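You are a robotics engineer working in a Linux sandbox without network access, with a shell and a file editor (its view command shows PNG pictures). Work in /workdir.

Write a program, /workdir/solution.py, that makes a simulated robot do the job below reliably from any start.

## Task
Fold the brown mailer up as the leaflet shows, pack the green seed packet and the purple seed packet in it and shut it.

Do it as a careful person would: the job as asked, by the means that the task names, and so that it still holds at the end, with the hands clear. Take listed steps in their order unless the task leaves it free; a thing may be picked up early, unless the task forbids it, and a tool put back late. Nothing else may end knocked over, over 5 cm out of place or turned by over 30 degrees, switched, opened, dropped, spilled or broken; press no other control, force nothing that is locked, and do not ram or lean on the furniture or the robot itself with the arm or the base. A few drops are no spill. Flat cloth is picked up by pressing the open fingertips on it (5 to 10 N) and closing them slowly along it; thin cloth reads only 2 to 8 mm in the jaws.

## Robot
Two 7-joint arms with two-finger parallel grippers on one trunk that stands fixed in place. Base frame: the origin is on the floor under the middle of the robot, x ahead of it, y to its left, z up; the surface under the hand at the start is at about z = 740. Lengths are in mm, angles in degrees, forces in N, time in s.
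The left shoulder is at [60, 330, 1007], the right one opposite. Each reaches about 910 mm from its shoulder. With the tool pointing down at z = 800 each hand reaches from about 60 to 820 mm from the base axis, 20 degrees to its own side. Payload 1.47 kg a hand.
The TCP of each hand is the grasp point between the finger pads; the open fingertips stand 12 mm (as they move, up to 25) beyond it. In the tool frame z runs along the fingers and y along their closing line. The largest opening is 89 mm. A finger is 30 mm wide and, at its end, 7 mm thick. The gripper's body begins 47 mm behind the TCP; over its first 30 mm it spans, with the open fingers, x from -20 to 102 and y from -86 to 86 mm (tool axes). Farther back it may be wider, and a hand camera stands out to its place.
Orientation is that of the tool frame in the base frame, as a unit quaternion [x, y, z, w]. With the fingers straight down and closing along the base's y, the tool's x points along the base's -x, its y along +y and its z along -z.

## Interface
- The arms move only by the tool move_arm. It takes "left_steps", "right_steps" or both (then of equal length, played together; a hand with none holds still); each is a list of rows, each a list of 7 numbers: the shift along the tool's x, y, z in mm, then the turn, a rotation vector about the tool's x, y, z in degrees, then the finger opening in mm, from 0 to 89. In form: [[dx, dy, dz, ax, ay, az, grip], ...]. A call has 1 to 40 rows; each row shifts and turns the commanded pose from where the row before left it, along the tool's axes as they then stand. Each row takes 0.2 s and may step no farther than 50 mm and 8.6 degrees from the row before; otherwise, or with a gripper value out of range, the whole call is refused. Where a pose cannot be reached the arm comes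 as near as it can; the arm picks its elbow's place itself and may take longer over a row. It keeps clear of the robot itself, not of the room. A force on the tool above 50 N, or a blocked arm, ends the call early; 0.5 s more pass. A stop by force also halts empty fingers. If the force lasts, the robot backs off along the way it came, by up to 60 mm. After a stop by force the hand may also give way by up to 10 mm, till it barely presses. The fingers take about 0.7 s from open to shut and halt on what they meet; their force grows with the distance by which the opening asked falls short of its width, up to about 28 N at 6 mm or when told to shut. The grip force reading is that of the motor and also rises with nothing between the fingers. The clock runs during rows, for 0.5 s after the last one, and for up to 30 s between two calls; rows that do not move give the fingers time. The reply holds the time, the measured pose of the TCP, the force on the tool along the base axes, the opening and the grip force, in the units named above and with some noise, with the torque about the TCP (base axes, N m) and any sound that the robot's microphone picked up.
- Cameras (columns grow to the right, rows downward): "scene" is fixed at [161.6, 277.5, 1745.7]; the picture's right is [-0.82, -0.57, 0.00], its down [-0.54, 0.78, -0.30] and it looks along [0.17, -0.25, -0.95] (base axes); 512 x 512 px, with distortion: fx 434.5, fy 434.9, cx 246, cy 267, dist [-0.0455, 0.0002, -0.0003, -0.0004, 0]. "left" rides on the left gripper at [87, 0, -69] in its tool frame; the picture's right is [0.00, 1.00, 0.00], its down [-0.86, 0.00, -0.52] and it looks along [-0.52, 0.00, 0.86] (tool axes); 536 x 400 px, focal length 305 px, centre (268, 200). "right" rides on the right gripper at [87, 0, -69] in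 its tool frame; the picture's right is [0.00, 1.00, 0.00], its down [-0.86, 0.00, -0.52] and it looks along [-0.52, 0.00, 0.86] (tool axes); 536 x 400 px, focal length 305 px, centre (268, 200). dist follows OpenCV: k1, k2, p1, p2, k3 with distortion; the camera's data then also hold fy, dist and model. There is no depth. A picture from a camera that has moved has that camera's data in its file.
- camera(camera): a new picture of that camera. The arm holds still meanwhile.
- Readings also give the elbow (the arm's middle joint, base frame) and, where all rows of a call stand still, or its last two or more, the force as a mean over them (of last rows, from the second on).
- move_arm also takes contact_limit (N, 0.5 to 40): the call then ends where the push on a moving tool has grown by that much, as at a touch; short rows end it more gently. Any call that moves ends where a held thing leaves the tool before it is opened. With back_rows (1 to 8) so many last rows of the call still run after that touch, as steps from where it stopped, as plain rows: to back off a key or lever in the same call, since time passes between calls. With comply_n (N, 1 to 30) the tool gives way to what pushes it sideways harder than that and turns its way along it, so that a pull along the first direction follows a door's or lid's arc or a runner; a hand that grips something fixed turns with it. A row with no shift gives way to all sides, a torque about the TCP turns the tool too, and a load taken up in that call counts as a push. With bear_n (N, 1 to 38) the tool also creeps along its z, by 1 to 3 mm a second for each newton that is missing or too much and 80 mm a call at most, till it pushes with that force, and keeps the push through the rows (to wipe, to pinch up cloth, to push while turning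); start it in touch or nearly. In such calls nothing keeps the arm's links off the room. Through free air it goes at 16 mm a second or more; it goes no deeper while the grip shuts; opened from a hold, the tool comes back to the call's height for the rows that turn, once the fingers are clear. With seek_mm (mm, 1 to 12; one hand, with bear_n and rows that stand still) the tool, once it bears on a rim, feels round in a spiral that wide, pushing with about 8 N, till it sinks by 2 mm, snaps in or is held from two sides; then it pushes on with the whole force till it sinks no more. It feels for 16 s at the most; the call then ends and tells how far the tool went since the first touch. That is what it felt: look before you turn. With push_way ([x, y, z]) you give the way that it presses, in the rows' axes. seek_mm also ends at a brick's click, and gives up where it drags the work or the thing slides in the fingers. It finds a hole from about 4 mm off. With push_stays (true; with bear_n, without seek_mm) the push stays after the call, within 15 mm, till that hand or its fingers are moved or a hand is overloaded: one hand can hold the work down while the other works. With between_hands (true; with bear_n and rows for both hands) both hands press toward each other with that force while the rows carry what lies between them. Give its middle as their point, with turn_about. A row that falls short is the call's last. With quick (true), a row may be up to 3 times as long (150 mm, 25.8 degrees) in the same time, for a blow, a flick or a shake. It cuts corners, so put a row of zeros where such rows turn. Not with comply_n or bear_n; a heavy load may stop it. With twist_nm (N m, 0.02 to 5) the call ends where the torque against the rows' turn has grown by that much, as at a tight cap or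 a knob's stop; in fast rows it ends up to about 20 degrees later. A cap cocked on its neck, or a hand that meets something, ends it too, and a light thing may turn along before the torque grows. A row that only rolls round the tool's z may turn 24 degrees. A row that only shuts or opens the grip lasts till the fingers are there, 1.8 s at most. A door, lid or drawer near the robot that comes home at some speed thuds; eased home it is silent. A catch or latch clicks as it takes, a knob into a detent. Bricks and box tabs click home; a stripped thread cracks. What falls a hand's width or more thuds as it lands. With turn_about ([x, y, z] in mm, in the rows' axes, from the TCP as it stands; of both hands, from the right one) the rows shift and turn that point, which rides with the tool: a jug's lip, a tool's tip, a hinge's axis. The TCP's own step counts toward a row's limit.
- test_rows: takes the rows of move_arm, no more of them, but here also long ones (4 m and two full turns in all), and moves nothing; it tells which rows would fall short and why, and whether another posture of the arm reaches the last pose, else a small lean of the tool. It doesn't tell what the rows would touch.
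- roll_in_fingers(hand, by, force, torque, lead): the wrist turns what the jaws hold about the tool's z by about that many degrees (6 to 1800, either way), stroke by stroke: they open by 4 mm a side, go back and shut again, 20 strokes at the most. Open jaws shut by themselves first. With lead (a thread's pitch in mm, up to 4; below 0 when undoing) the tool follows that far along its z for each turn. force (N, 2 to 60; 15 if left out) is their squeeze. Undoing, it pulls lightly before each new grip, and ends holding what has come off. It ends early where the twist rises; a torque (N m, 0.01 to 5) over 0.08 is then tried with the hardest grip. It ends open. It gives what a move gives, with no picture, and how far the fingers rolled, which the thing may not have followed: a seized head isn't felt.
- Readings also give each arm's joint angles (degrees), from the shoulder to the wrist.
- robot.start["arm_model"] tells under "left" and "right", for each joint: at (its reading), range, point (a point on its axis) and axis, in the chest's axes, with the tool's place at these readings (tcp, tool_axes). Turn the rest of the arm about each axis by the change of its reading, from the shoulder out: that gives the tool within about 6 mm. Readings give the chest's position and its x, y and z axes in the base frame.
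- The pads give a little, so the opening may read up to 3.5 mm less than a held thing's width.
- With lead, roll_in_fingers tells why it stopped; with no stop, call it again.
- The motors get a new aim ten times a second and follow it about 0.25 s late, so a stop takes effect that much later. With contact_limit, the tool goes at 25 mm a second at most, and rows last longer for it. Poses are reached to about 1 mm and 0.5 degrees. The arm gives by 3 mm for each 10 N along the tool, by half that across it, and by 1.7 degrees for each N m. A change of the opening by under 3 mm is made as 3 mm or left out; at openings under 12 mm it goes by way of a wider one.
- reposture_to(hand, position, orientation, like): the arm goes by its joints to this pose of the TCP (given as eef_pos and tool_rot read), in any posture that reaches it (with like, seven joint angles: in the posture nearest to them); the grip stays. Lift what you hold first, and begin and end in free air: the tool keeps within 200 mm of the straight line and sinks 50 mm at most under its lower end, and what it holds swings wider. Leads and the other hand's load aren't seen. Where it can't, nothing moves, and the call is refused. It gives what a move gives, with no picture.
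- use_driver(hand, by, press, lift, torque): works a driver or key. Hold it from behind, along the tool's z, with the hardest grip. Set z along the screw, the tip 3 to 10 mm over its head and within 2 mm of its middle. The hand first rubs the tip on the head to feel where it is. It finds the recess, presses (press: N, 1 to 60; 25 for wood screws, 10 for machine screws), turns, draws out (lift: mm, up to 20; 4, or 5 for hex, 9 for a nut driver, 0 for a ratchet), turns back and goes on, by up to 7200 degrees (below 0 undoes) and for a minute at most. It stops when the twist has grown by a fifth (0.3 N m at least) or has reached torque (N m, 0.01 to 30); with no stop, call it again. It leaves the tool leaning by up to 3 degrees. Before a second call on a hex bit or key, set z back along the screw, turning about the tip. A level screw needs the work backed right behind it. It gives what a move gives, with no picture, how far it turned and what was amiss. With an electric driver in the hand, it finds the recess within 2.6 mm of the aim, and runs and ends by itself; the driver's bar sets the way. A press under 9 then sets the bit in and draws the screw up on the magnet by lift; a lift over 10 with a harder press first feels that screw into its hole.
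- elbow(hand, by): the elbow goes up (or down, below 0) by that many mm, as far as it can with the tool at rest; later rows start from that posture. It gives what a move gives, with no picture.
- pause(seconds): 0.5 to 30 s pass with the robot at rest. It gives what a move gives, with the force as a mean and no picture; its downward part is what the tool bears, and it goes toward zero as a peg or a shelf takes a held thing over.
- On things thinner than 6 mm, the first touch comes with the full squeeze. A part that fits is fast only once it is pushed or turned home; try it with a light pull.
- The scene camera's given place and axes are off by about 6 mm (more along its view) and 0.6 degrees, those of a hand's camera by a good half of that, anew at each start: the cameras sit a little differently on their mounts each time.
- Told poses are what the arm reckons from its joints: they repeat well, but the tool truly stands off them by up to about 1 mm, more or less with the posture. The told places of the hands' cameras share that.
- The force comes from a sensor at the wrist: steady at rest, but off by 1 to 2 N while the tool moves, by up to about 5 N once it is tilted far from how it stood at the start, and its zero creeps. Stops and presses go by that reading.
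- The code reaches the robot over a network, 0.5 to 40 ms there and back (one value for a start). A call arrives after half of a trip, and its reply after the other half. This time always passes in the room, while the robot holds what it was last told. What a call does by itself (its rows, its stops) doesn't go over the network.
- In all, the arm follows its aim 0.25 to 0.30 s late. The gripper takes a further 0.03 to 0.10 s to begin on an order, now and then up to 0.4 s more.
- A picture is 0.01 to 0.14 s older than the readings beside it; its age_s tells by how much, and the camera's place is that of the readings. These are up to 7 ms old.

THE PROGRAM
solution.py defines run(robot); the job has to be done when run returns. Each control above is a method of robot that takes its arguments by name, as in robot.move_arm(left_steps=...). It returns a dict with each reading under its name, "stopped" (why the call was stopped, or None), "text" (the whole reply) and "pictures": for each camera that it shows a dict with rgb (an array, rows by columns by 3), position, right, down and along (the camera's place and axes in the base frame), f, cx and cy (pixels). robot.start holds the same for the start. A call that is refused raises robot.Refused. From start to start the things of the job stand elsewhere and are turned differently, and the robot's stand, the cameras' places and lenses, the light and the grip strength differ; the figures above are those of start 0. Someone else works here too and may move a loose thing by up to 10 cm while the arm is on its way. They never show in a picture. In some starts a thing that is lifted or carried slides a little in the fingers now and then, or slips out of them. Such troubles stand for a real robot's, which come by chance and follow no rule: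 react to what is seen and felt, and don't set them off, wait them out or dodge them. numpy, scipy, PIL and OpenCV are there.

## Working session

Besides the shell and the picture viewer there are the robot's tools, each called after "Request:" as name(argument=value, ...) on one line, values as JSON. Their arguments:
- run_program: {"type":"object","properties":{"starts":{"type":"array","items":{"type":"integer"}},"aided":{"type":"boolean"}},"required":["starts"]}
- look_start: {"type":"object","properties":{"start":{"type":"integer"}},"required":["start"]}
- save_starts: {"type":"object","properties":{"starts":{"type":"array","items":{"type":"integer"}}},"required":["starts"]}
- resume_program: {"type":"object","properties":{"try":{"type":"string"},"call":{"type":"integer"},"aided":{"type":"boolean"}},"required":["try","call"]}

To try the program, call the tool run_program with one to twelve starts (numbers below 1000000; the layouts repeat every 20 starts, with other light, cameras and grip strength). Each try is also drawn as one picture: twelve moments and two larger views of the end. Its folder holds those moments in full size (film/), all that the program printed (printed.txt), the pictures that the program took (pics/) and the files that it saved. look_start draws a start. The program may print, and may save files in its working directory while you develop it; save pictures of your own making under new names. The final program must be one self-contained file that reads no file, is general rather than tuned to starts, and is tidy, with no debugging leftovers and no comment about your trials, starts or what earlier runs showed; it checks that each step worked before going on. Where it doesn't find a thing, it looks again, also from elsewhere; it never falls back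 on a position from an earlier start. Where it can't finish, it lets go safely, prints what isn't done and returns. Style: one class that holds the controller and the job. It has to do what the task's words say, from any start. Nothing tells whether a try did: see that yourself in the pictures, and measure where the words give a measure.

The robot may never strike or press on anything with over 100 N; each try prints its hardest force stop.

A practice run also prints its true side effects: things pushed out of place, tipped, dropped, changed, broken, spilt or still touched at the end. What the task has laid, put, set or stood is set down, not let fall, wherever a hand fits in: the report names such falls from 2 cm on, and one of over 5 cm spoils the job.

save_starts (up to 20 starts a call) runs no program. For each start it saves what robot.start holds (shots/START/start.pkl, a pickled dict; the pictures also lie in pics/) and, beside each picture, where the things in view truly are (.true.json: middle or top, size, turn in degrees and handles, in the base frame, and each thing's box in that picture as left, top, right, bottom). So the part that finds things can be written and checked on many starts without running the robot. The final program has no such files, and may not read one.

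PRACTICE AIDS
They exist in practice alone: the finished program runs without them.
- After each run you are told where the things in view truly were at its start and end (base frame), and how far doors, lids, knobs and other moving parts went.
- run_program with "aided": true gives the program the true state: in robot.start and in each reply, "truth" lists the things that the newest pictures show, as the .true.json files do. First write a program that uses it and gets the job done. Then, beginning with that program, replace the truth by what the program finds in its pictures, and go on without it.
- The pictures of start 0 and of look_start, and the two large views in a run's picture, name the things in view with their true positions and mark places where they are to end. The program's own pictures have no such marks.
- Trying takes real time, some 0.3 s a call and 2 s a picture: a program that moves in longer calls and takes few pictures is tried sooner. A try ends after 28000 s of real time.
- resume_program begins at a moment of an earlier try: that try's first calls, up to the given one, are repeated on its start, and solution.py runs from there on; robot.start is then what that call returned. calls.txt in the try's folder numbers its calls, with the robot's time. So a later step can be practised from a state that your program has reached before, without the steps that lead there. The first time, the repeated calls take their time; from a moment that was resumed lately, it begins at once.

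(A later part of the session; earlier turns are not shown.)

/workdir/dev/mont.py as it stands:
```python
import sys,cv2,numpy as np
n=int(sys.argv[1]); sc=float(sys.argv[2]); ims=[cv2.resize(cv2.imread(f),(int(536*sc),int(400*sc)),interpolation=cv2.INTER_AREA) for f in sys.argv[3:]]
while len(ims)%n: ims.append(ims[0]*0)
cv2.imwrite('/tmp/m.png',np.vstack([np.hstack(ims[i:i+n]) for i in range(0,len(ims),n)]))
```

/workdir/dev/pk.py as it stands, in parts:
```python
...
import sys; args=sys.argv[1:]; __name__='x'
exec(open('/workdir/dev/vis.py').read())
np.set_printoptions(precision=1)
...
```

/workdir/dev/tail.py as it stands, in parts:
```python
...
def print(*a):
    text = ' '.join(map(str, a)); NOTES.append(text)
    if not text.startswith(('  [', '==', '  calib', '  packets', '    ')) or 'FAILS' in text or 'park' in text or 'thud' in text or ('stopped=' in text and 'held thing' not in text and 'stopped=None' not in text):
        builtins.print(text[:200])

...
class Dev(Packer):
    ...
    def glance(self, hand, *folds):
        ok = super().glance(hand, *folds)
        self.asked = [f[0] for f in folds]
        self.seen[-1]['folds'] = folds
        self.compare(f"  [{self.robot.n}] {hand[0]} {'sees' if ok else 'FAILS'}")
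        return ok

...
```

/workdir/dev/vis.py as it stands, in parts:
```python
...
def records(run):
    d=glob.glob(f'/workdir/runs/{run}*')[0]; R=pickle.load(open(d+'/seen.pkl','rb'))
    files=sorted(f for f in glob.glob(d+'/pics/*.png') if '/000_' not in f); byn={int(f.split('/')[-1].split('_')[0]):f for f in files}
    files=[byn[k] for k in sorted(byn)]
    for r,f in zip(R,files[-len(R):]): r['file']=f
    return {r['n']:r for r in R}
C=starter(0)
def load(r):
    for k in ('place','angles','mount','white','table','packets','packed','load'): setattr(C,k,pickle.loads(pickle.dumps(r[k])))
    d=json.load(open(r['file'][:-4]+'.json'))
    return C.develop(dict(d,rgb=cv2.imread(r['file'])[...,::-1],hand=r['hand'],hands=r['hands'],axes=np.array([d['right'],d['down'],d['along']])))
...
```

Request:
run_program(starts=[100,109,117,112], aided=true)

```text
start 100: the program ran to its end; ended at 1145 s after 567 calls; force stops 0; side effects: none; picture: runs/053_start100/film.png
truly, at the start (base frame, mm): brown mailer middle [304.0, 152.0, 741.0], turned -91.0 degrees; brown mailer inside top [308.0, 152.0, 743.0], turned -91.0 degrees; seed packet middle [455.0, -81.0, 749.0], turned -162.0 degrees; drive brush middle [436.0, -173.0, 769.0], turned -90.0 degrees; short brush middle [420.0, -241.0, 769.0], turned -90.0 degrees; brown mailer left back ear middle [384.0, 247.0, 741.0], turned to 0.0 degrees (shut 90.0, open 0.0); roller rest middle [420.0, -206.0, 747.0], turned -90.0 degrees; brown mailer left lid wing middle [463.0, 238.0, 741.0], turned to 0.0 degrees (shut 90.0, open 0.0); brown mailer back wall middle [384.0, 151.0, 741.0], turned to -0.0 degrees (shut 90.0, open 0.0); brown mailer lid middle [462.0, 149.0, 741.0], turned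 to -0.0 degrees (shut 90.0, open 0.0); brown mailer left outer wall middle [306.0, 261.0, 741.0], turned to -0.0 degrees (shut 90.0, open 0.0); brown mailer left wall top middle [307.0, 295.0, 741.0], turned to -0.0 degrees (shut 90.0, open 0.0); brown mailer tuck flap middle [536.0, 148.0, 741.0], turned to -0.0 degrees (shut 90.0, open 0.0); brown mailer left inner wall middle [307.0, 328.0, 741.0], turned to -0.0 degrees (shut 90.0, open 0.0); brown mailer right inner wall middle [301.0, -24.0, 741.0], turned to -0.0 degrees (shut 90.0, open 0.0); brown mailer right lid wing middle [460.0, 60.0, 741.0], turned to 0.0 degrees (shut 90.0, open 0.0)
truly, at the end (base frame, mm): brown mailer middle [405.0, 116.0, 741.0], turned -70.0 degrees; seed packet middle [405.0, 115.0, 752.0], turned -70.0 degrees; brown mailer inside top [408.0, 117.0, 743.0], turned -70.0 degrees; seed packet middle [409.0, 117.0, 770.0], turned 110.0 degrees; brown mailer tuck flap middle [384.0, 108.0, 885.0], turned to 66.2 degrees (shut 90.0, open 0.0); brown mailer left lid wing middle [389.0, 180.0, 834.0], turned to 94.9 degrees (shut 90.0, open 0.0); brown mailer lid middle [429.0, 125.0, 845.0], turned to 26.9 degrees (shut 90.0, open 0.0); brown mailer left wall top middle [379.0, 187.0, 802.0], turned to 93.1 degrees (shut 90.0, open 0.0); brown mailer right lid wing middle [433.0, 57.0, 834.0], turned to 93.9 degrees (shut 90.0, open 0.0); brown mailer left inner wall middle [381.0, 183.0, 772.0], turned to 86.2 degrees (shut 90.0, open 0.0); brown mailer left outer wall middle [378.0, 190.0, 772.0], turned to 89.6 degrees (shut 90.0, open 0.0); brown mailer right wall top middle [430.0, 45.0, 802.0], turned to 93.2 degrees (shut 90.0, open 0.0); brown mailer front wall middle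 [358.0, 99.0, 772.0], turned to 89.9 degrees (shut 90.0, open 0.0); brown mailer back wall middle [450.0, 132.0, 772.0], turned to 90.7 degrees (shut 90.0, open 0.0); brown mailer right outer wall middle [431.0, 42.0, 772.0], turned to 89.6 degrees (shut 90.0, open 0.0); splash guard middle [316.0, -490.0, 790.0], turned -90.0 degrees
truly, parts that move: brown mailer left back ear turns from 90 (shut) to 0 (open) degrees: 0 at the start, -27.8 to 159.2 on the way, 89.4 at the end; brown mailer left lid wing turns from 90 (shut) to 0 (open) degrees: 0 at the start, 0 to 162.7 on the way, 94.9 at the end; brown mailer back wall turns from 90 (shut) to 0 (open) degrees: -0 at the start, -0 to 148.3 on the way, 90.7 at the end; brown mailer lid turns from 90 (shut) to 0 (open) degrees: -0 at the start, -88.7 to 68.1 on the way, 26.9 at the end; brown mailer left outer wall turns from 90 (shut) to 0 (open) degrees: -0 at the start, -0.2 to 90.5 on the way, 89.6 at the end; brown mailer left wall top turns from 90 (shut) to 0 (open) degrees: -0 at the start, -0.7 to 98.8 on the way, 93.1 at the end; brown mailer tuck flap turns from 90 (shut) to 0 (open) degrees: -0 at the start, -0.7 to 119 on the way, 66.2 at the end; brown mailer left inner wall turns from 90 (shut) to 0 (open) degrees: -0 at the start, -0 to 100.5 on the way, 86.2 at the end
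fold the front wall up: a pose is out of reach
fold the second side: a pose is out of reach
backing off: a pose is out of reach
pack the purple packet: the fingers met something at the purple packet
shut the lid: the lid stands at 13 degrees only
  [556] l FAILS q=0.15 at [404.7 115.   19.7] err [-0.3 -1.  -0.3] F=92/66 L=12/27 RWi=64/94
  [561] l FAILS q=0.19 at [405.4 115.6  19.3] err [ 0.4 -0.4 -0.7] F=92/66 L=12/27 RWi=64/94
  [565] l FAILS q=0.14 at [405.7 115.7  19.2] err [ 0.7 -0.3 -0.8] F=92/66 L=11/27 RWi=64/94
shut the lid: the mailer does not keep its place
too many failures

start 109: the program ran to its end; ended at 1154 s after 579 calls; force stops 0; side effects: seed box left side is still touched; seed box left roll is still touched; picture: runs/053_start109/film.png
truly, at the start (base frame, mm): brown mailer middle [308.0, 130.0, 741.0], turned -78.0 degrees; seed packet middle [331.0, -199.0, 749.0], turned -78.0 degrees; brown mailer inside top [312.0, 131.0, 743.0], turned -78.0 degrees; seed packet middle [491.0, -76.0, 749.0], turned 168.0 degrees; drive brush middle [436.0, -273.0, 769.0], turned -90.0 degrees; brown mailer left back ear middle [365.0, 240.0, 741.0], turned to 0.0 degrees (shut 90.0, open 0.0); divider middle [395.0, 411.0, 789.0], turned 0.0 degrees; brown mailer left lid wing middle [444.0, 249.0, 741.0], turned to 0.0 degrees (shut 90.0, open 0.0); brown mailer back wall middle [386.0, 147.0, 741.0], turned to -0.0 degrees (shut 90.0, open 0.0); brown mailer lid middle [463.0, 162.0, 741.0], turned to -0.0 degrees (shut 90.0, open 0.0); brown mailer left outer wall middle [286.0, 237.0, 741.0], turned to -0.0 degrees (shut 90.0, open 0.0); short brush middle [420.0, -341.0, 769.0], turned -90.0 degrees; brown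 mailer right inner wall middle [344.0, -42.0, 741.0], turned to -0.0 degrees (shut 90.0, open 0.0); brown mailer left wall top middle [280.0, 270.0, 741.0], turned to -0.0 degrees (shut 90.0, open 0.0); roller rest middle [420.0, -306.0, 747.0], turned -90.0 degrees; brown mailer left inner wall middle [273.0, 303.0, 741.0], turned to -0.0 degrees (shut 90.0, open 0.0)
truly, at the end (base frame, mm): brown mailer middle [436.0, 68.0, 741.0], turned -81.0 degrees; seed packet middle [436.0, 65.0, 752.0], turned 99.0 degrees; seed packet middle [438.0, 68.0, 770.0], turned 97.0 degrees; brown mailer left wall top middle [425.0, 141.0, 802.0], turned to 93.6 degrees (shut 90.0, open 0.0); brown mailer left lid wing middle [432.0, 133.0, 832.0], turned to 94.8 degrees (shut 90.0, open 0.0); brown mailer left outer wall middle [424.0, 145.0, 772.0], turned to 90.4 degrees (shut 90.0, open 0.0); brown mailer lid middle [460.0, 71.0, 844.0], turned to 29.1 degrees (shut 90.0, open 0.0); brown mailer tuck flap middle [410.0, 64.0, 882.0], turned to 65.9 degrees (shut 90.0, open 0.0); brown mailer front wall middle [387.0, 60.0, 772.0], turned to 89.8 degrees (shut 90.0, open 0.0); brown mailer back wall middle [484.0, 75.0, 772.0], turned to 90.7 degrees (shut 90.0, open 0.0); brown mailer right lid wing middle [451.0, 4.0, 832.0], turned to 95.1 degrees (shut 90.0, open 0.0); brown mailer right wall top middle [447.0, -7.0, 802.0], turned to 92.6 degrees (shut 90.0, open 0.0); brown mailer right inner wall middle [446.0, -3.0, 773.0], turned to 86.7 degrees (shut 90.0, open 0.0); brown mailer right front ear middle [419.0, -11.0, 771.0], turned to 89.4 degrees (shut 90.0, open 0.0); brown mailer right outer wall middle [447.0, -10.0, 772.0], turned to 89.6 degrees (shut 90.0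, open 0.0); divider middle [395.0, 418.0, 789.0], turned 0.0 degrees
truly, parts that move: brown mailer left back ear turns from 90 (shut) to 0 (open) degrees: 0 at the start, -24.2 to 158.6 on the way, 90 at the end; brown mailer left lid wing turns from 90 (shut) to 0 (open) degrees: 0 at the start, 0 to 162.9 on the way, 94.8 at the end; brown mailer back wall turns from 90 (shut) to 0 (open) degrees: -0 at the start, -0 to 146.6 on the way, 90.7 at the end; brown mailer lid turns from 90 (shut) to 0 (open) degrees: -0 at the start, -88.8 to 67.7 on the way, 29.1 at the end; brown mailer left outer wall turns from 90 (shut) to 0 (open) degrees: -0 at the start, -0 to 90.5 on the way, 90.4 at the end; brown mailer right inner wall turns from 90 (shut) to 0 (open) degrees: -0 at the start, -0 to 110.5 on the way, 86.7 at the end; brown mailer left wall top turns from 90 (shut) to 0 (open) degrees: -0 at the start, -0 to 99.5 on the way, 93.6 at the end; brown mailer left inner wall turns from 90 (shut) to 0 (open) degrees: -0 at the start, -0.1 to 109.8 on the way, 85.7 at the end
  [425] travel<lay_in<pack: stopped=stopped in row 6 (right hand): the held thing left the tool; the commanded pose is now the measured one heard: thud 
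pack the purple packet: the packet slipped out of the fingers
fold the first wing: the right hand met something in its way
shut the lid: the lid stands at 13 degrees only
shut the lid: the lid stands at 13 degrees only
shut the lid: the right hand finds no free way
too many failures

start 117: the program ran to its end; ended at 1045 s after 543 calls; force stops 0; side effects: seed purple is still touched; picture: runs/053_start117/film.png
truly, at the start (base frame, mm): brown mailer middle [439.0, 147.0, 742.0], turned -30.0 degrees; seed packet middle [397.0, -29.0, 749.0], turned -14.0 degrees; brown mailer inside top [441.0, 150.0, 743.0], turned -30.0 degrees; seed packet middle [516.0, -104.0, 749.0], turned 104.0 degrees; drive brush middle [536.0, -273.0, 769.0], turned -90.0 degrees; brown mailer right front ear middle [483.0, 31.0, 742.0], turned to -0.0 degrees (shut 90.0, open 0.0); brown mailer front wall middle [399.0, 78.0, 742.0], turned to 0.0 degrees (shut 90.0, open 0.0); roller rest middle [520.0, -306.0, 747.0], turned -90.0 degrees; short brush middle [520.0, -341.0, 769.0], turned -90.0 degrees; brown mailer right wall top middle [563.0, 76.0, 742.0], turned to 0.0 degrees (shut 90.0, open 0.0); brown mailer right outer wall middle [533.0, 93.0, 742.0], turned to 0.0 degrees (shut 90.0, open 0.0); brown mailer left back ear middle [394.0, 262.0, 742.0], turned to 0.0 degrees (shut 90.0, open 0.0); brown mailer right inner wall middle [591.0, 59.0, 742.0], turned to 0.0 degrees (shut 90.0, open 0.0); brown mailer left outer wall middle [344.0, 201.0, 742.0], turned to 0.0 degrees (shut 90.0, open 0.0); brown mailer left wall top middle [315.0, 218.0, 742.0], turned to -0.0 degrees (shut 90.0, open 0.0); divider middle [495.0, 411.0, 789.0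], turned 0.0 degrees
truly, at the end (base frame, mm): brown mailer middle [431.0, 146.0, 741.0], turned -90.0 degrees; seed packet middle [433.0, 144.0, 752.0], turned 90.0 degrees; brown mailer inside top [435.0, 146.0, 743.0], turned -90.0 degrees; seed packet middle [434.0, 148.0, 770.0], turned -90.0 degrees; brown mailer front wall middle [382.0, 146.0, 772.0], turned to 90.0 degrees (shut 90.0, open 0.0); brown mailer left wall top middle [431.0, 221.0, 802.0], turned to 93.6 degrees (shut 90.0, open 0.0); brown mailer left inner wall middle [431.0, 217.0, 772.0], turned to 85.7 degrees (shut 90.0, open 0.0); brown mailer left outer wall middle [431.0, 225.0, 772.0], turned to 89.6 degrees (shut 90.0, open 0.0); brown mailer back wall middle [481.0, 146.0, 772.0], turned to 89.4 degrees (shut 90.0, open 0.0); brown mailer left lid wing middle [480.0, 236.0, 850.0], turned to 1.0 degrees (shut 90.0, open 0.0); brown mailer lid middle [481.0, 146.0, 850.0], turned to 0.8 degrees (shut 90.0, open 0.0); brown mailer right front ear middle [404.0, 71.0, 770.0], turned to 89.4 degrees (shut 90.0, open 0.0); brown mailer right inner wall middle [432.0, 75.0, 772.0], turned to 85.7 degrees (shut 90.0, open 0.0); brown mailer right wall top middle [432.0, 71.0, 802.0], turned to 93.6 degrees (shut 90.0, open 0.0); brown mailer right outer wall middle [432.0, 68.0, 772.0], turned to 89.6 degrees (shut 90.0, open 0.0); brown mailer right back ear middle [460.0, 71.0, 771.0], turned to 89.4 degrees (shut 90.0, open 0.0)
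truly, parts that move: brown mailer right front ear turns from 90 (shut) to 0 (open) degrees: -0 at the start, -29.9 to 158.3 on the way, 89.4 at the end; brown mailer front wall turns from 90 (shut) to 0 (open) degrees: 0 at the start, 0 to 146.1 on the way, 90 at the end; brown mailer right wall top turns from 90 (shut) to 0 (open) degrees: 0 at the start, -0.7 to 100 on the way, 93.6 at the end; brown mailer right outer wall turns from 90 (shut) to 0 (open) degrees: 0 at the start, -0.1 to 90.5 on the way, 89.6 at the end; brown mailer left back ear turns from 90 (shut) to 0 (open) degrees: 0 at the start, -27.8 to 159.8 on the way, 89.4 at the end; brown mailer right inner wall turns from 90 (shut) to 0 (open) degrees: 0 at the start, 0 to 111.4 on the way, 85.7 at the end; brown mailer left outer wall turns from 90 (shut) to 0 (open) degrees: 0 at the start, 0 to 90.6 on the way, 89.6 at the end; brown mailer left wall top turns from 90 (shut) to 0 (open) degrees: -0 at the start, -0 to 99.4 on the way, 93.6 at the end
  [138] park green from [396.1 -29.4  76.2]
  [151] parked at [ 375.1 -214.9   75.1] [(373.0, -217.0, 749.0, 75.0, 0), (516.0, -104.0, 749.0, 194.0, 0)]
fold the second side: the right side springs open again
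fold the first wing: the left hand met something in its way
fold the first wing: the left hand met something in its way
fold the first wing: the left hand met something in its way
fold the first wing: the left hand met something in its way
too many failures

start 112: the program ran to its end; ended at 301 s after 160 calls; force stops 0; side effects: seed box is still touched; seed box lid is still touched; picture: runs/053_start112/film.png
truly, at the start (base frame, mm): brown mailer middle [486.0, 199.0, 741.0], turned -120.0 degrees; seed packet middle [462.0, -54.0, 749.0], turned 60.0 degrees; brown mailer inside top [489.0, 197.0, 743.0], turned -120.0 degrees; seed packet middle [583.0, -117.0, 749.0], turned 165.0 degrees; divider middle [495.0, 461.0, 789.0], turned 0.0 degrees; brown mailer left front ear middle [467.0, 322.0, 741.0], turned to -0.0 degrees (shut 90.0, open 0.0); short slat middle [495.0, 495.0, 770.0], turned 0.0 degrees; brown mailer left outer wall middle [541.0, 293.0, 741.0], turned to -0.0 degrees (shut 90.0, open 0.0); brown mailer left wall top middle [558.0, 322.0, 741.0], turned to -0.0 degrees (shut 90.0, open 0.0); brown mailer left inner wall middle [574.0, 351.0, 741.0], turned to -0.0 degrees (shut 90.0, open 0.0); brown mailer front wall middle [417.0, 239.0, 741.0], turned to 0.0 degrees (shut 90.0, open 0.0); short slat middle [495.0, 529.0, 770.0], turned 0.0 degrees; drive brush middle [536.0, -223.0, 769.0], turned -90.0 degrees; short slat holder middle [495.0, 529.0, 750.0], turned -90.0 degrees; short slat middle [495.0, 563.0, 770.0], turned 0.0 degrees; brown mailer left back ear middle [602.0, 243.0, 741.0], turned to 0.0 degrees (shut 90.0, open 0.0)
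truly, at the end (base frame, mm): brown mailer middle [437.0, 218.0, 741.0], turned -130.0 degrees; seed packet middle [462.0, -54.0, 749.0], turned 60.0 degrees; brown mailer inside top [440.0, 215.0, 743.0], turned -130.0 degrees; seed packet middle [583.0, -117.0, 749.0], turned 165.0 degrees; brown mailer back wall middle [499.0, 167.0, 742.0], turned to 0.0 degrees (shut 90.0, open 0.0); brown mailer left back ear middle [559.0, 243.0, 742.0], turned to 0.0 degrees (shut 90.0, open 0.0); brown mailer right back ear middle [436.0, 94.0, 742.0], turned to 0.1 degrees (shut 90.0, open 0.0); brown mailer left outer wall middle [507.0, 302.0, 741.0], turned to -0.0 degrees (shut 90.0, open 0.0); brown mailer right outer wall middle [368.0, 134.0, 742.0], turned to 0.0 degrees (shut 90.0, open 0.0); brown mailer front wall middle [376.0, 268.0, 742.0], turned to 0.0 degrees (shut 90.0, open 0.0); brown mailer lid middle [559.0, 118.0, 742.0], turned to -0.0 degrees (shut 90.0, open 0.0); brown mailer left wall top middle [528.0, 328.0, 742.0], turned to 0.2 degrees (shut 90.0, open 0.0); brown mailer left lid wing middle [615.0, 187.0, 742.0], turned to 0.0 degrees (shut 90.0, open 0.0); brown mailer right lid wing middle [502.0, 49.0, 742.0], turned to 0.0 degrees (shut 90.0, open 0.0); brown mailer right wall top middle [346.0, 108.0, 742.0], turned to 0.3 degrees (shut 90.0, open 0.0); brown mailer left front ear middle [438.0, 342.0, 742.0], turned to 0.0 degrees (shut 90.0, open 0.0)
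truly, parts that move: brown mailer left front ear turns from 90 (shut) to 0 (open) degrees: -0 at the start, -0 to -0 on the way, 0 at the end; brown mailer left outer wall turns from 90 (shut) to 0 (open) degrees: -0 at the start, -0 to -0 on the way, -0 at the end; brown mailer left wall top turns from 90 (shut) to 0 (open) degrees: -0 at the start, -0 to 0.2 on the way, 0.2 at the end; brown mailer left inner wall turns from 90 (shut) to 0 (open) degrees: -0 at the start, -0 to -0 on the way, -0 at the end; brown mailer front wall turns from 90 (shut) to 0 (open) degrees: 0 at the start, 0 to 0.1 on the way, 0 at the end; brown mailer left back ear turns from 90 (shut) to 0 (open) degrees: 0 at the start, 0 to 0 on the way, 0 at the end; brown mailer right inner wall turns from 90 (shut) to 0 (open) degrees: -0 at the start, -0 to -0 on the way, -0 at the end; brown mailer right wall top turns from 90 (shut) to 0 (open) degrees: -0 at the start, -0 to 0.3 on the way, 0.3 at the end
fold the front wall up: a pose is out of reach
  [91] travel<fold_front: stopped=stopped in row 21 (left hand): the arm was blocked (hand on something outside); the commanded pose is now the measured one  time_s: 167.1
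left_eef_pos: [470.3, 193.6,
fold the front wall up: stopped in row 21 (left hand): the arm was blocked (hand on something outside); the commanded pose is now the measured one
fold the front wall up: a pose is out of reach
fold the front wall up: a pose is out of reach
  [160] travel<fold_front: stopped=stopped in row 28 (left hand): the arm was blocked (hand on something outside); the commanded pose is now the measured one  time_s: 301.1
left_eef_pos: [468.0, 194.0
fold the front wall up: stopped in row 28 (left hand): the arm was blocked (hand on something outside); the commanded pose is now the measured one
too many failures
```

```bash
cd /workdir; grep -v "sees" runs/053_start112/notes.txt | cut -c1-260 | head -50; awk '$1>=36 && $1<=91' runs/053_start112/log.txt | cut -c1-190 | grep -v " bear " | head -50
```

```text
== 0 find the mailer call 0 t=0 cpu=0
  calibrated table 740.0 [ 0.6 -3.8 -3.9  0.1 -0.3 -0.3] [ 4.3  1.6 -9.8  0.2 -0.3  0.1] q=0.98 at [485.9 198.7 -30.4] err [-0.1 -0.3 -0.4] 
  packets {'green': array([460.4, -52.7, 149.8]), 'purple': array([ 581.1, -117.9,   75.6])} white {'left': array([1., 1., 1.]), 'right': array([1.1, 1.1, 1. ])}
== 1 fold the front wall up call 23 t=46 cpu=3
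  [23] bring [485.9 198.7 -30.4] -> [430. 220. -40.] by ['left', 'right']
  [46] bring [446.3 215.6 -36.6] -> [430. 220. -40.] by ['left', 'right']
  [76] travel<fold_front: stopped=None  time_s: 135.5
left_eef_pos: [468.7, 194.6, 761.0]
left_tool_rot: [0.876, -0.308, -0.351, -0.124]
left_wrist_force: [-3.0, 2.1, 25.3]
left_wrist_torque: [-0.47, -0.21, -0.02]
left_width: 89.2
left_fing
fold the front wall up: a pose is out of reach
     after_stop:734 < move:721 < move:2002 < travel:837 < fold_front:1425 [76]
  [91] travel<fold_front: stopped=stopped in row 21 (left hand): the arm was blocked (hand on something outside); the commanded pose is now the measured one  time_s: 167.1
left_eef_pos: [470.3, 193.6, 761.8]
left_tool_rot: [0.875, -0.31, -0.35, -0.125]
left_wrist_force: [0.6, 0.1, 1.8]
left_wrist_torque: [-0.02, 0.04, -0.02]
left_width: 88.8
left_finger_fo
fold the front wall up: stopped in row 21 (left hand): the arm was blocked (hand on something outside); the commanded pose is now the measured one
     after_stop:734 < move:721 < move:2002 < travel:837 < fold_front:1425 [91]
  [107] travel<fold_front: stopped=None  time_s: 199.5
left_eef_pos: [471.5, 193.5, 761.3]
left_tool_rot: [0.876, -0.309, -0.35, -0.124]
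left_wrist_force: [-2.5, 0.5, 24.3]
left_wrist_torque: [-0.31, -0.18, -0.02]
left_width: 89.2
left_finge
fold the front wall up: a pose is out of reach
     after_stop:734 < move:721 < move:2002 < travel:837 < fold_front:1425 [107]
  [111] bring [441.3 217.3 -38.7] -> [430. 220. -40.] by ['left', 'right']
  [144] travel<fold_front: stopped=None  time_s: 267.5
left_eef_pos: [466.0, 192.4, 761.1]
left_tool_rot: [0.873, -0.314, -0.35, -0.126]
left_wrist_force: [-2.9, 0.6, 24.9]
left_wrist_torque: [-0.44, -0.27, -0.06]
left_width: 89.2
left_finge
fold the front wall up: a pose is out of reach
     after_stop:734 < move:721 < move:2002 < travel:837 < fold_front:1425 [144]
  [160] travel<fold_front: stopped=stopped in row 28 (left hand): the arm was blocked (hand on something outside); the commanded pose is now the measured one  time_s: 301.1
left_eef_pos: [468.0, 194.0, 761.9]
left_tool_rot: [0.873, -0.316, -0.349, -0.127]
left_wrist_force: [0.2, 0.5, 2.2]
left_wrist_torque: [-0.12, 0.06, 0.05]
left_width: 88.8
left_finger_f
38 68s bring<bring<station l [499.9 300.2 767.1] w0.0 F[ 1.3 -0.2  7.2] | r [362.9 140.6 767.3] w0.0 F[ 0.7 -1.9  7.8]  
40 71s let_go l [496.8 301.1 808. ] w0.0 F[-0.1  0.  -0.2] | r [362.9 140.6 767.2] w0.0 F[ 1.7 -2.1  7.4]  
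43 73s let_go l [496.8 300.8 808. ] w0.0 F[-0.1  0.  -0.1] | r [361.4 138.9 809.8] w0.0 F[ 0.2 -0.1 -0.1]  
44 78s withdraw<look<bring l [496.9 300.8 808. ] w0.0 F[ 0.1 -0.3 -0.1] | r [ 328.3 -420.  1070.8] w0.0 F[0.  0.  0.1]  
45 83s travel<look<bring l [452.4 263.9 977.4] w0.0 F[-0.2 -0.2 -0.1] | r [ 328.5 -419.5 1070.9] w0.0 F[ 0.   0.  -0.2]  
47 87s travel<hover<hold l [509.3 300.  822.7] w0.0 F[ 0.  -0.1  0.1] | r [ 328.4 -419.5 1070.9] w0.0 F[ 0.   0.1 -0.2]  
49 88s hold<bring l [508.7 300.4 781.8] w0.0 F[-0.1 -0.4 -0.1] | r [ 328.5 -419.5 1070.9] w0.0 F[ 0.1  0.1 -0.3]  
50 90s hold<bring l [508.6 300.3 767.1] w0.0 F[-0.2 -0.5  0.1] | r [ 328.5 -419.5 1070.9] w0.0 F[ 0.   0.1 -0.1] stopped in row 6 (left hand): the force on the tool changed by as much as was
53 96s travel<hover<hold l [509.1 300.3 767. ] w0.0 F[-2.4 -0.6  7.3] | r [383.9 132.3 823.3] w0.0 F[0.1 0.  0.1]  
54 98s hold<bring l [509.1 300.3 767. ] w0.0 F[-2.3 -0.3  6.8] | r [383.4 130.9 781.3] w0.0 F[-0.2  0.   0.1]  
55 99s hold<bring l [509.  300.3 767.2] w0.0 F[-0.6 -0.6  0.7] | r [383.4 130.9 767.6] w0.0 F[-0.1 -0.3  0.5] stopped in row 6 (right hand): the force on the tool changed by as much as was a
56 100s after_stop l [509.2 300.3 767. ] w0.0 F[-1.5 -0.6  5.6] | r [383.4 131.  767.6] w0.0 F[-0.1 -0.2  0.3]  
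59 103s bring<bring<station l [499.4 301.  767.1] w0.0 F[ 1.3 -0.3  4.8] | r [365.3 139.3 767.4] w0.0 F[ 2.4 -1.3  6.5]  
60 104s let_go l [496.7 300.9 808.9] w0.0 F[ 0.  -0.5 -0.1] | r [365.1 139.4 767.4] w0.0 F[ 2.3 -1.3  6.7]  
63 107s let_go l [496.8 301.  808.7] w0.0 F[ 0.1 -0.4 -0.1] | r [363.  138.7 809.7] w0.0 F[ 0.1  0.1 -0.6]  
64 112s withdraw<look<bring l [496.8 301.1 808.7] w0.0 F[ 0.  -0.4 -0.1] | r [ 330.8 -419.8 1071.2] w0.0 F[ 0.1  0.5 -0.2]  
65 116s travel<look<bring l [452.6 263.4 977.3] w0.0 F[-0.1 -0.3 -0.1] | r [ 331.2 -419.3 1071.2] w0.0 F[ 0.   0.  -0.2]  
67 121s travel<hover<hold l [467.2 194.8 818. ] w88.8 F[ 0.1 -0.4  0.7] | r [ 331.5 -419.2 1071.6] w0.0 F[-0.2  0.  -0.2]  
69 122s hold<fold_front l [467.2 195.3 776.5] w88.8 F[ 0.3 -0.2  0.4] | r [ 331.5 -419.3 1071.5] w0.0 F[-0.1  0.  -0.3]  
70 124s hold<fold_front l [467.8 194.8 764. ] w88.8 F[ 0.1 -0.3  0.7] | r [ 331.6 -419.3 1071.5] w0.0 F[ 0.1 -0.1 -0.1] stopped in row 5 (left hand): the force on the tool changed by as much
76 136s travel<fold_front l [468.7 194.6 761. ] w89.2 F[-3.   2.1 25.3] | r [276.6 144.8 961.8] w88.8 F[ 0.  -0.3 -0.4]  
77 137s back_off<back_off l [493.6 174.1 821.6] w88.8 F[ 0.3 -0.4  0.2] | r [277.1 144.4 962. ] w88.8 F[-0.3 -0.2 -0.2]  
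78 140s withdraw<look<fold_front l [ 332.1  417.4 1066.6] w88.8 F[-0.1 -0.1  0.1] | r [277.2 144.3 961.9] w88.8 F[ 0.  -0.1 -0.1]  
79 145s travel<look<fold_front l [ 332.2  416.9 1066.1] w88.8 F[-0.2 -0.2  0.3] | r [373.5 197.4 976.3] w0.0 F[-0.1 -0.1  0. ]  
81 150s withdraw<travel<hover l [ 332.3  416.9 1066.1] w88.8 F[-0.2 -0.2 -0.3] | r [ 328.7 -420.3 1068.9] w0.0 F[0.  0.4 0. ]  
82 153s travel<hover<hold l [467.2 195.8 808.5] w88.8 F[ 0.1 -0.4  0.2] | r [ 328.3 -419.7 1068.5] w0.0 F[ 0.1 -0.2 -0.1]  
84 154s hold<fold_front l [469.4 193.4 776.6] w88.8 F[ 0.3 -0.4  0.4] | r [ 328.3 -419.8 1068.5] w0.0 F[ 0.2 -0.1 -0.1]  
85 156s hold<fold_front l [468.8 193.7 764.8] w88.8 F[ 0.2 -0.4  0.4] | r [ 328.3 -419.8 1068.5] w0.0 F[ 0.2 -0.1  0.1] stopped in row 5 (left hand): the force on the tool changed by as much
91 167s travel<fold_front l [470.3 193.6 761.8] w88.8 F[0.6 0.1 1.8] | r [240.6 114.7 999.8] w88.8 F[-0.3 -1.1 -1.3] stopped in row 21 (left hand): the arm was blocked (hand on something out
```

View /workdir/runs/053_start112/film.png

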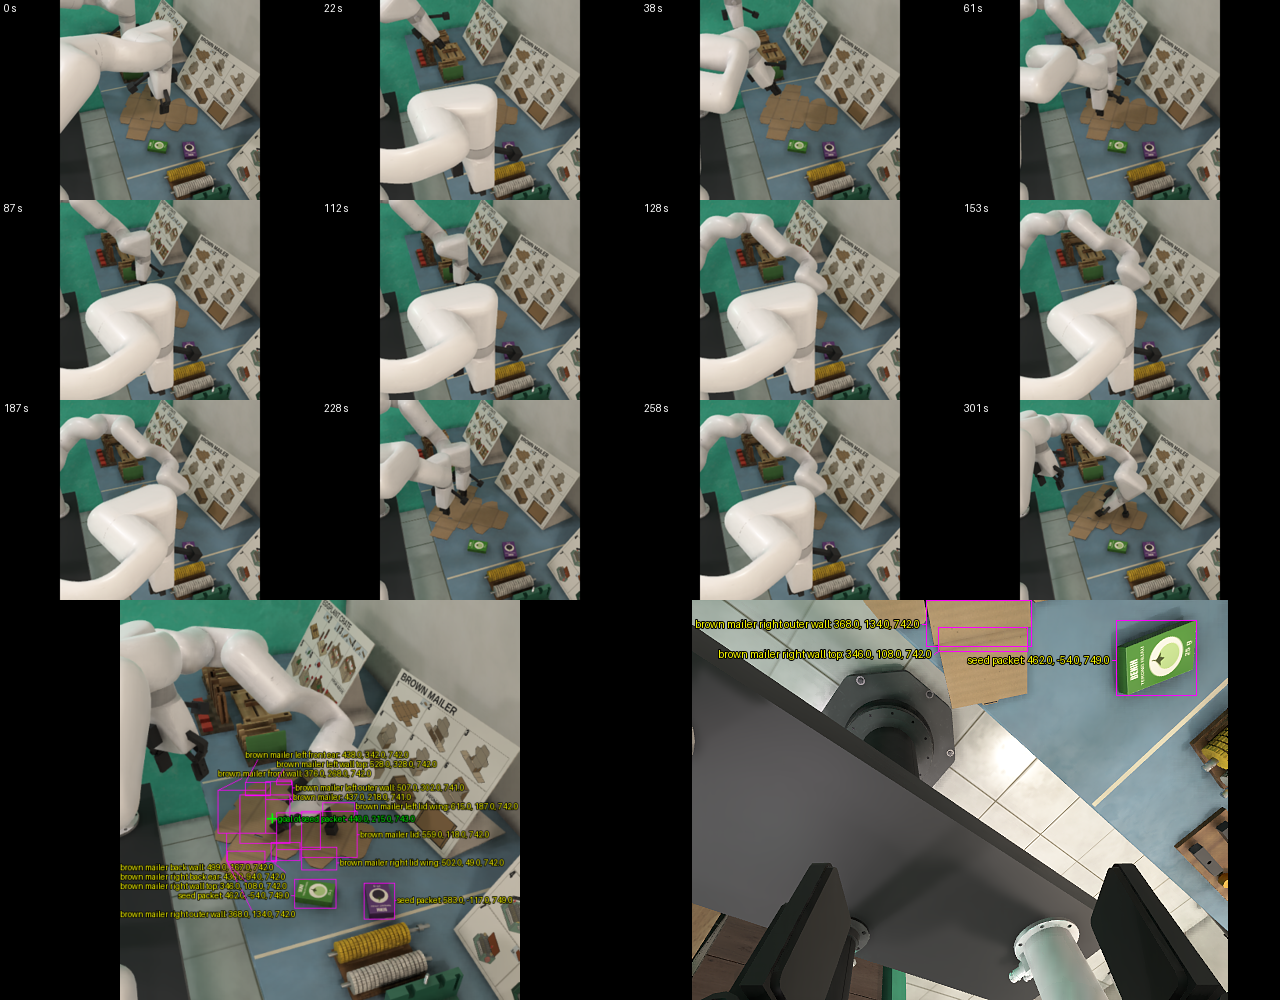

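```bash
cd /workdir; for r in 100 109 117; do echo "#### $r"; grep -E -B1 -A1 "^[a-z].*: [a-z].* [a-z]|bring" runs/053_start$r/notes.txt | grep -vE "^left_|^--|^==" | cut -c1-200 | awk '!/sees/ || /[A-Z]=/' | head -48; done
```

```text
#### 100
  [24] bring [305.3 152.3  -1. ] -> [325. 145.   0.] by ['left', 'right']
fold the front wall up: a pose is out of reach
     after_stop:734 < move:721 < move:2002 < travel:837 < look:913 < fold_front:1437 [84]
  [118] l sees q=0.95 at [326.7 146.8   0.3] err [ 1.7 -0.2  0.3] FW=88/90 BW=0/-0
  [118] bring [326.7 146.8   0.3] -> [385. 190. -10.] by ['right']
  [213] bring [388.6 190.8 -10.1] -> [400. 190.   0.] by ['right']
  [248] bring [401.7 188.8  -0.7] -> [400. 220. -40.] by ['left']
  [325] bring [404.4 223.2 -39.1] -> [400. 220. -10.] by ['left']
fold the second side: a pose is out of reach
     after_stop:734 < move:721 < move:2002 < travel:837 < look:913 < roll_side_in:1595 < fold_side:1550 [381]
backing off: a pose is out of reach
  [387] l sees q=0.93 at [401.7 220.4  -9.6] err [0.7 0.4 0.4] RR=90/80 RIW=90/99
pack the purple packet: the fingers met something at the purple packet
     pick:1666 < pack:1732 [448]
  [480] bring [401.8 219.4  -9.8] -> [400. 115.  20.] by ['left']
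  [547] r sees q=0.76 at [404.7 114.9  20.2] err [-0.3 -1.1  0.2] L=13/27 F=92/66
shut the lid: the lid stands at 13 degrees only
     check:1411 < tip_lid:1843 < shut:1805 [547]
  [567] l sees q=0.76 at [405.7 116.3  19.1] err [ 0.7  0.3 -0.9] F=92/66 L=12/27 RWi=64/94
shut the lid: the mailer does not keep its place
     hover:1337 < hold:1341 < shut:1797 [567]
#### 109
  [24] bring [308.8 130.4  11.5] -> [325. 130.  10.] by ['left', 'right']
  [90] l sees q=0.96 at [326.  130.   10.7] err [-0.  -2.  -0.3] FW=88/88 BW=0/-0
  [90] bring [326.  130.   10.7] -> [355. 130.  10.] by ['right']
  [177] bring [357.6 131.7  10. ] -> [385. 160.   0.] by ['left']
  [296] bring [389.4 161.9   0.4] -> [385.  40.  10.] by ['left']
  [369] bring [388.3  37.9  10. ] -> [385.  70. -10.] by ['right']
  [425] travel<lay_in<pack: stopped=stopped in row 6 (right hand): the held thing left the tool; the commanded pose is now the measured one heard: thud 
pack the purple packet: the packet slipped out of the fingers
     after_stop:732 < move:721 < move:2002 < travel:837 < lay_in:1750 < pack:1737 [425]
  [463] bring [382.3  74.2 -10.7] -> [430.  70.  10.] by ['left']
fold the first wing: the right hand met something in its way
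     ease:747 < pinch:1358 < take_up:1501 < fold_wing:1783 [480]
  [538] r sees q=0.78 at [434.3  68.5   9.2] err [-0.7  0.5  0.2] L=13/26 F=90/66
shut the lid: the lid stands at 13 degrees only
     check:1411 < tip_lid:1843 < shut:1805 [538]
  [562] r sees q=0.76 at [435.   68.2   9.4] err [-1.   0.2  0.4] LBE=85/90 L=13/29 F=30/66
shut the lid: the lid stands at 13 degrees only
     check:1411 < tip_lid:1843 < shut:1805 [562]
  [579] r sees q=0.76 at [435.3  68.6   9.2] err [-0.7  0.6  0.2] LBE=83/90 L=13/29 F=30/66
shut the lid: the right hand finds no free way
     travel:845 < crease_flap:1819 < shut:1803 [579]
#### 117
  [23] bring [439.7 146.7  59.9] -> [460. 175.  10.] by ['left', 'right']
  [47] bring [452.1 170.9  24.4] -> [460. 175.  10.] by ['left', 'right']
  [71] bring [455.8 173.8  16.1] -> [460. 175.  10.] by ['left', 'right']
  [151] parked at [ 375.1 -214.9   75.1] [(373.0, -217.0, 749.0, 75.0, 0), (516.0, -104.0, 749.0, 194.0, 0)]
  [151] bring [462.5 175.1  13.4] -> [445. 160.  10.] by ['left']
  [248] bring [449.5 158.9   9.5] -> [445. 145.  10.] by ['left']
  [281] bring [447.7 146.1   9.9] -> [475. 160.  30.] by ['right']
  [347] bring [476.1 161.4  30.2] -> [430. 145.   0.] by ['right']
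fold the second side: the right side springs open again
     roll_side_in:1598 < fold_side:1550 [407]
  [521] bring [432.9 145.4  -0.2] -> [430. 100.  10.] by ['left']
  [523] l sees q=0.71 at [430.8 145.1  -0.2] err [-1.2 -1.9 -0.2] LFE=83/89
fold the first wing: the left hand met something in its way
     ease:747 < pinch:1358 < bring:1382 < bring:2026 < station:1161 < fold_wing:1783 [524]
  [528] l sees q=0.88 at [431.9 145.6   0.5] err [ 0.9 -1.4  0.5] LFE=84/89
  [528] bring [431.9 145.6   0.5] -> [430. 100.  10.] by ['left']
  [530] l sees q=0.75 at [430.8 144.6   0.3] err [-0.2 -2.4  0.3] LFE=83/89
fold the first wing: the left hand met something in its way
     ease:747 < pinch:1358 < bring:1382 < bring:2026 < station:1161 < fold_wing:1783 [531]
  [534] l sees q=0.88 at [432.  145.6   0.4] err [ 1.  -1.4  0.4] LFE=84/89
  [534] bring [432.  145.6   0.4] -> [430. 100.  10.] by ['left']
  [536] l sees q=0.78 at [430.6 144.1   0.1] err [-0.4 -2.9  0.1] LFE=83/89
fold the first wing: the left hand met something in its way
     ease:747 < pinch:1358 < bring:1382 < bring:2026 < station:1161 < fold_wing:1783 [537]
  [540] l sees q=0.89 at [432.4 144.6   0.6] err [ 1.4 -1.4  0.6] LFE=84/89
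  [540] bring [432.4 144.6   0.6] -> [430. 100.  10.] by ['left']
  [542] l sees q=0.77 at [430.9 144.2   0.4] err [-0.1 -1.8  0.4] LFE=82/89 BW=85/89
fold the first wing: the left hand met something in its way
     ease:747 < pinch:1358 < bring:1382 < bring:2026 < station:1161 < fold_wing:1783 [543]
too many failures
```

```bash
cd /workdir; python dev/vis.py 053_start100 547 k=1.8 cols=1; cp /tmp/m.png /tmp/m1.png; python dev/vis.py 053_start117 407 k=1.8 cols=1; cp /tmp/m.png /tmp/m2.png;  python dev/vis.py 052_start3 555 k=1.8 cols=1; cp /tmp/m.png /tmp/m3.png; python dev/vis.py 053_start100 446 k=1.8 cols=1; cp /tmp/m.png /tmp/m4.png; python dev/mont.py 2 1 /tmp/m1.png /tmp/m3.png /tmp/m2.png /tmp/m4.png; grep -E "^\s+\[(40[0-9]|41[0-9])\]" runs/053_start117/notes.txt | cut -c1-200;  awk '$1>=443 && $1<=449' runs/053_start100/log.txt | cut -c1-200; grep -A1 "packets" runs/053_start100/notes.txt | head -3; grep "in hand" runs/053_start10[09]/notes.txt | cut -c20-200
```

```text
  [402] roll_side_in: stopped=stopped in row 3 (right hand): the held thing left the tool; the commanded pose is now the measured one  
  [407] r sees q=0.63 at [431.1 144.4  -0.1] err [ 0.1 -1.6 -0.1] 
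  [412] l sees q=0.88 at [431.2 144.7   0.4] err [ 1.2 -1.3  0.4] RIW=60/34
  [414] l sees q=0.76 at [429.7 144.1   0.1] err [-0.3 -1.9  0.1] RIW=60/34
444 873s travel<pick<pack l [399.4 267.8 977.7] w0.0 F[-0.6 -0.1  0.3] | r [453.8 -77.4 838.4] w76.2 F[-0.5 -0.1 -0.4]  
445 876s straighten<travel<pick<pack l [399.4 267.9 977.6] w0.0 F[-0.6  0.2  0.4] | r [453.7 -77.1 837.9] w76.2 F[-0.6  0.2 -0.8]  
447 877s pick<pack l [399.4 267.8 977.6] w0.0 F[-0.5  0.1  0.4] | r [454.2 -77.5 799.2] w76.2 F[-0.1  0.3 -0.4]  
448 878s pick<pack l [399.4 267.9 977.6] w0.0 F[-0.4  0.1  0.3] | r [454.4 -76.7 777.9] w76.2 F[-1.1 -0.1  1.1] stopped in row 1 (right hand): the force on the tool changed by as much as was asked; th
449 881s back_off<back_off l [399.4 267.8 977.6] w0.0 F[-0.6  0.   0.4] | r [449.5 -64.3 860.9] w76.2 F[-0.2  0.  -0.6]  
  packets {'green': array([ 263. , -120.4,   17.1]), 'purple': array([453.5, -81.8, 108.3])} white {'left': array([0.9, 0.9, 0.8]), 'right': array([1.1, 1. , 1. ])}
== 1 fold the front wall up call 24 t=48 cpu=3
otes.txt:  [422] in hand [0.9 1.2] [(264.0, -121.0, 749.0, 197.0, 0)]
otes.txt:  [427] in hand [0.6 3.5] [(373.0, 57.0, 776.0, -9.0, 1), (455.0, -81.0, 749.0, -72.0, 0)]
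otes.txt:  [430] in hand [1.5 2.6] [(388.0, 222.0, 833.0, -10.0, 0)]
otes.txt:  [462] in hand [-3.5  5.8] [(402.0, 219.0, 752.0, -10.0, 0), (523.0, -72.0, 749.0, -69.0, 0)]
otes.txt:  [467] in hand [-0.8  5.8] [(402.0, 219.0, 752.0, -10.0, 0), (375.0, 56.0, 776.0, 171.0, 0)]
otes.txt:  [470] in hand [1.  6.4] [(402.0, 219.0, 752.0, -10.0, 0), (392.0, 221.0, 830.0, 171.0, 0)]
otes.txt:  [390] in hand [-2.4  2.7] [(331.0, -198.0, 749.0, 12.0, 0), (491.0, -76.0, 749.0, 258.0, 0)]
otes.txt:  [395] in hand [-3.9  4.3] [(353.0, -89.0, 777.0, 170.0, 1), (491.0, -76.0, 749.0, 258.0, 0)]
otes.txt:  [398] in hand [-4.1  4.7] [(369.0, 74.0, 833.0, 170.0, 0), (491.0, -76.0, 749.0, 258.0, 0)]
otes.txt:  [418] in hand [1.4 8.1] [(381.0, 70.0, 752.0, 170.0, 0), (489.0, -76.0, 749.0, 258.0, 0)]
otes.txt:  [424] in hand [-3.9  5.9] [(381.0, 70.0, 752.0, 170.0, 0), (351.0, -90.0, 776.0, 169.0, 0)]
otes.txt:  [445] in hand [-5.5  5.5] [(381.0, 70.0, 752.0, 170.0, 0), (351.0, -88.0, 749.0, 170.0, 0)]
otes.txt:  [450] in hand [-3.6  5.7] [(381.0, 70.0, 752.0, 170.0, 0), (353.0, -90.0, 777.0, 170.0, 0)]
otes.txt:  [453] in hand [-5.   5.6] [(381.0, 70.0, 752.0, 170.0, 0), (372.0, 74.0, 831.0, 169.0, 0)]
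```

View /tmp/m.png

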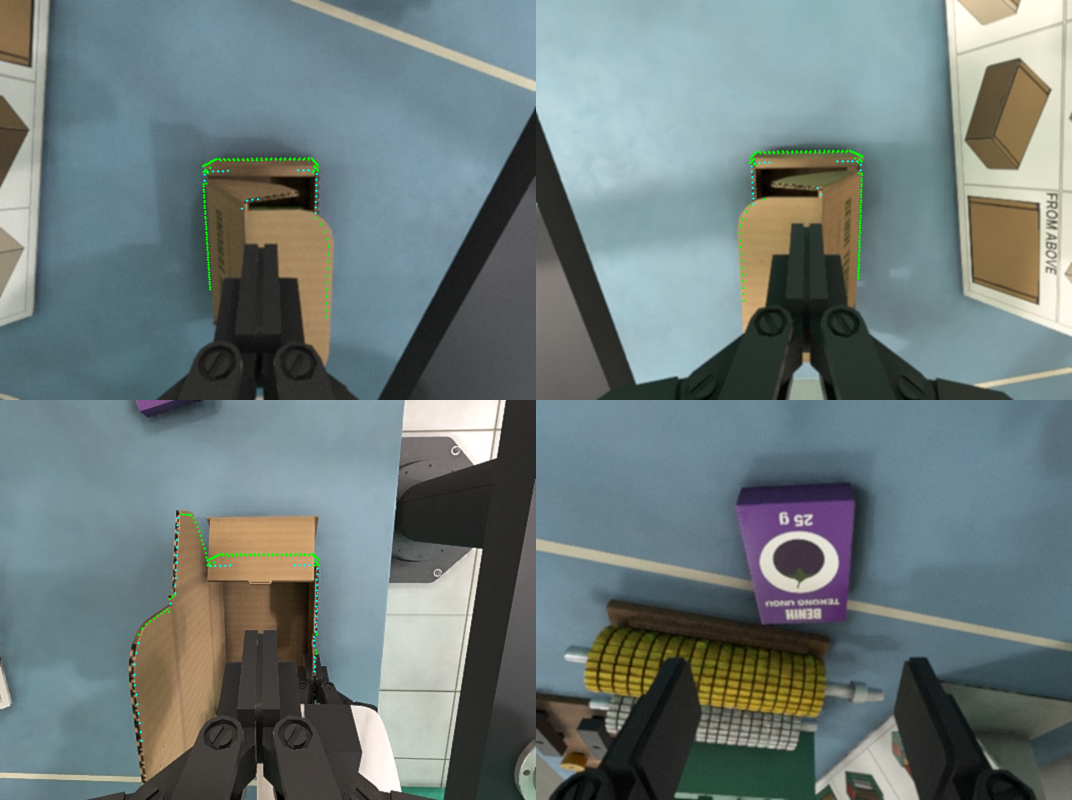

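```bash
cd /workdir; cat > dev/scanb.py <<'E'
"""scanb.py RUN...: replays all glances with folds, prints those off by > 6 degrees"""
import sys; RUNS=[a for a in sys.argv[1:] if '=' not in a]; O=dict(a.split('=') for a in sys.argv[1:] if '=' in a); __name__='x'
exec(open('/workdir/dev/vis.py').read())
import collections
stat=collections.defaultdict(list)
for run in RUNS:
    for n,r in records(run).items():
        if not r.get('folds') or not r['truth']['angles']: continue
        v=load(r); C.snap=lambda h: v; C.note_packets=lambda x: None
        t=r['truth']['angles']
        if 'clean' in O: C.angles.update({k:a for k,a in t.items() if abs(C.angles[k]-a)>12 and k not in [f[0] for f in r['folds']]})
        ok=C.glance(r['hand'],*r['folds'])
        for name,lo,hi in r['folds']:
            if name in t and lo-3<=t[name]<=hi+3:
                e=C.angles[name]-t[name]; stat[name.replace('left ','').replace('right ','')].append(e)
                if abs(e)>6 or not ok: print(run,n,name,f"prior {r['angles'][name]:.0f} got {C.angles[name]:.0f} true {t[name]:.0f}",'' if ok else 'FAIL')
for k,e in stat.items(): print(k,len(e),'med',np.round(np.median(np.abs(e)),1),'>6:',(np.abs(e)>6).sum())
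E
ls runs | tail -14 | tr '\n' ' '; time python dev/scanb.py 043_start7 045_start3 052_start3 053_start100 053_start109 053_start117 clean=1
```

```text
044_start3 045_start17 045_start3 046_start3 047_start3 048_start3 049_start3 050_start3 051_start3 052_start3 053_start100 053_start109 053_start112 053_start117 043_start7 50 front wall prior -0 got 12 true 19 
043_start7 60 left front ear prior -20 got -20 true -13 
052_start3 574 lid prior 90 got 82 true 92 
052_start3 576 lid prior 82 got 80 true 92 
052_start3 576 left wing prior 94 got 75 true 95 
052_start3 592 left wing prior 93 got 68 true 95 
052_start3 598 left wing prior 93 got 70 true 95 
052_start3 604 left wing prior 93 got 67 true 95 
052_start3 609 lid prior 12 got 13 true 91 
052_start3 609 left wing prior 67 got 66 true 95 
052_start3 625 left wing prior 93 got 68 true 95 
052_start3 631 left wing prior 93 got 68 true 95 
052_start3 637 left wing prior 93 got 67 true 94 
053_start100 387 right inner wall prior 90 got 90 true 99 
053_start100 547 lid prior 29 got 13 true 27 
053_start100 547 flap prior 64 got 92 true 66 
053_start100 552 lid prior 13 got 13 true 27 
053_start100 554 flap prior 92 got 79 true 66 
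053_start100 554 right wing prior 93 got 68 true 94 
053_start109 538 lid prior 29 got 13 true 26 
053_start109 538 flap prior 64 got 90 true 66 
053_start109 543 lid prior 13 got 13 true 26 
053_start109 545 flap prior 90 got 81 true 66 
053_start109 545 right wing prior 95 got 68 true 95 
053_start109 562 lid prior 29 got 13 true 29 
053_start109 562 flap prior 88 got 30 true 66 
053_start109 567 lid prior 13 got 12 true 29 
053_start109 569 right wing prior 94 got 68 true 95 
053_start117 412 right inner wall prior 60 got 60 true 34 
front wall 16 med 0.2 >6: 1
front ear 30 med 0.8 >6: 1
back wall 15 med 1.2 >6: 0
back ear 20 med 0.9 >6: 0
lid 19 med 2.7 >6: 9
wing 14 med 26.7 >6: 11
flap 12 med 2.6 >6: 5
wall 2 med 4.3 >6: 0
inner wall 2 med 17.4 >6: 2
real	0m22.201s
user	0m22.069s
sys	0m0.095s
```

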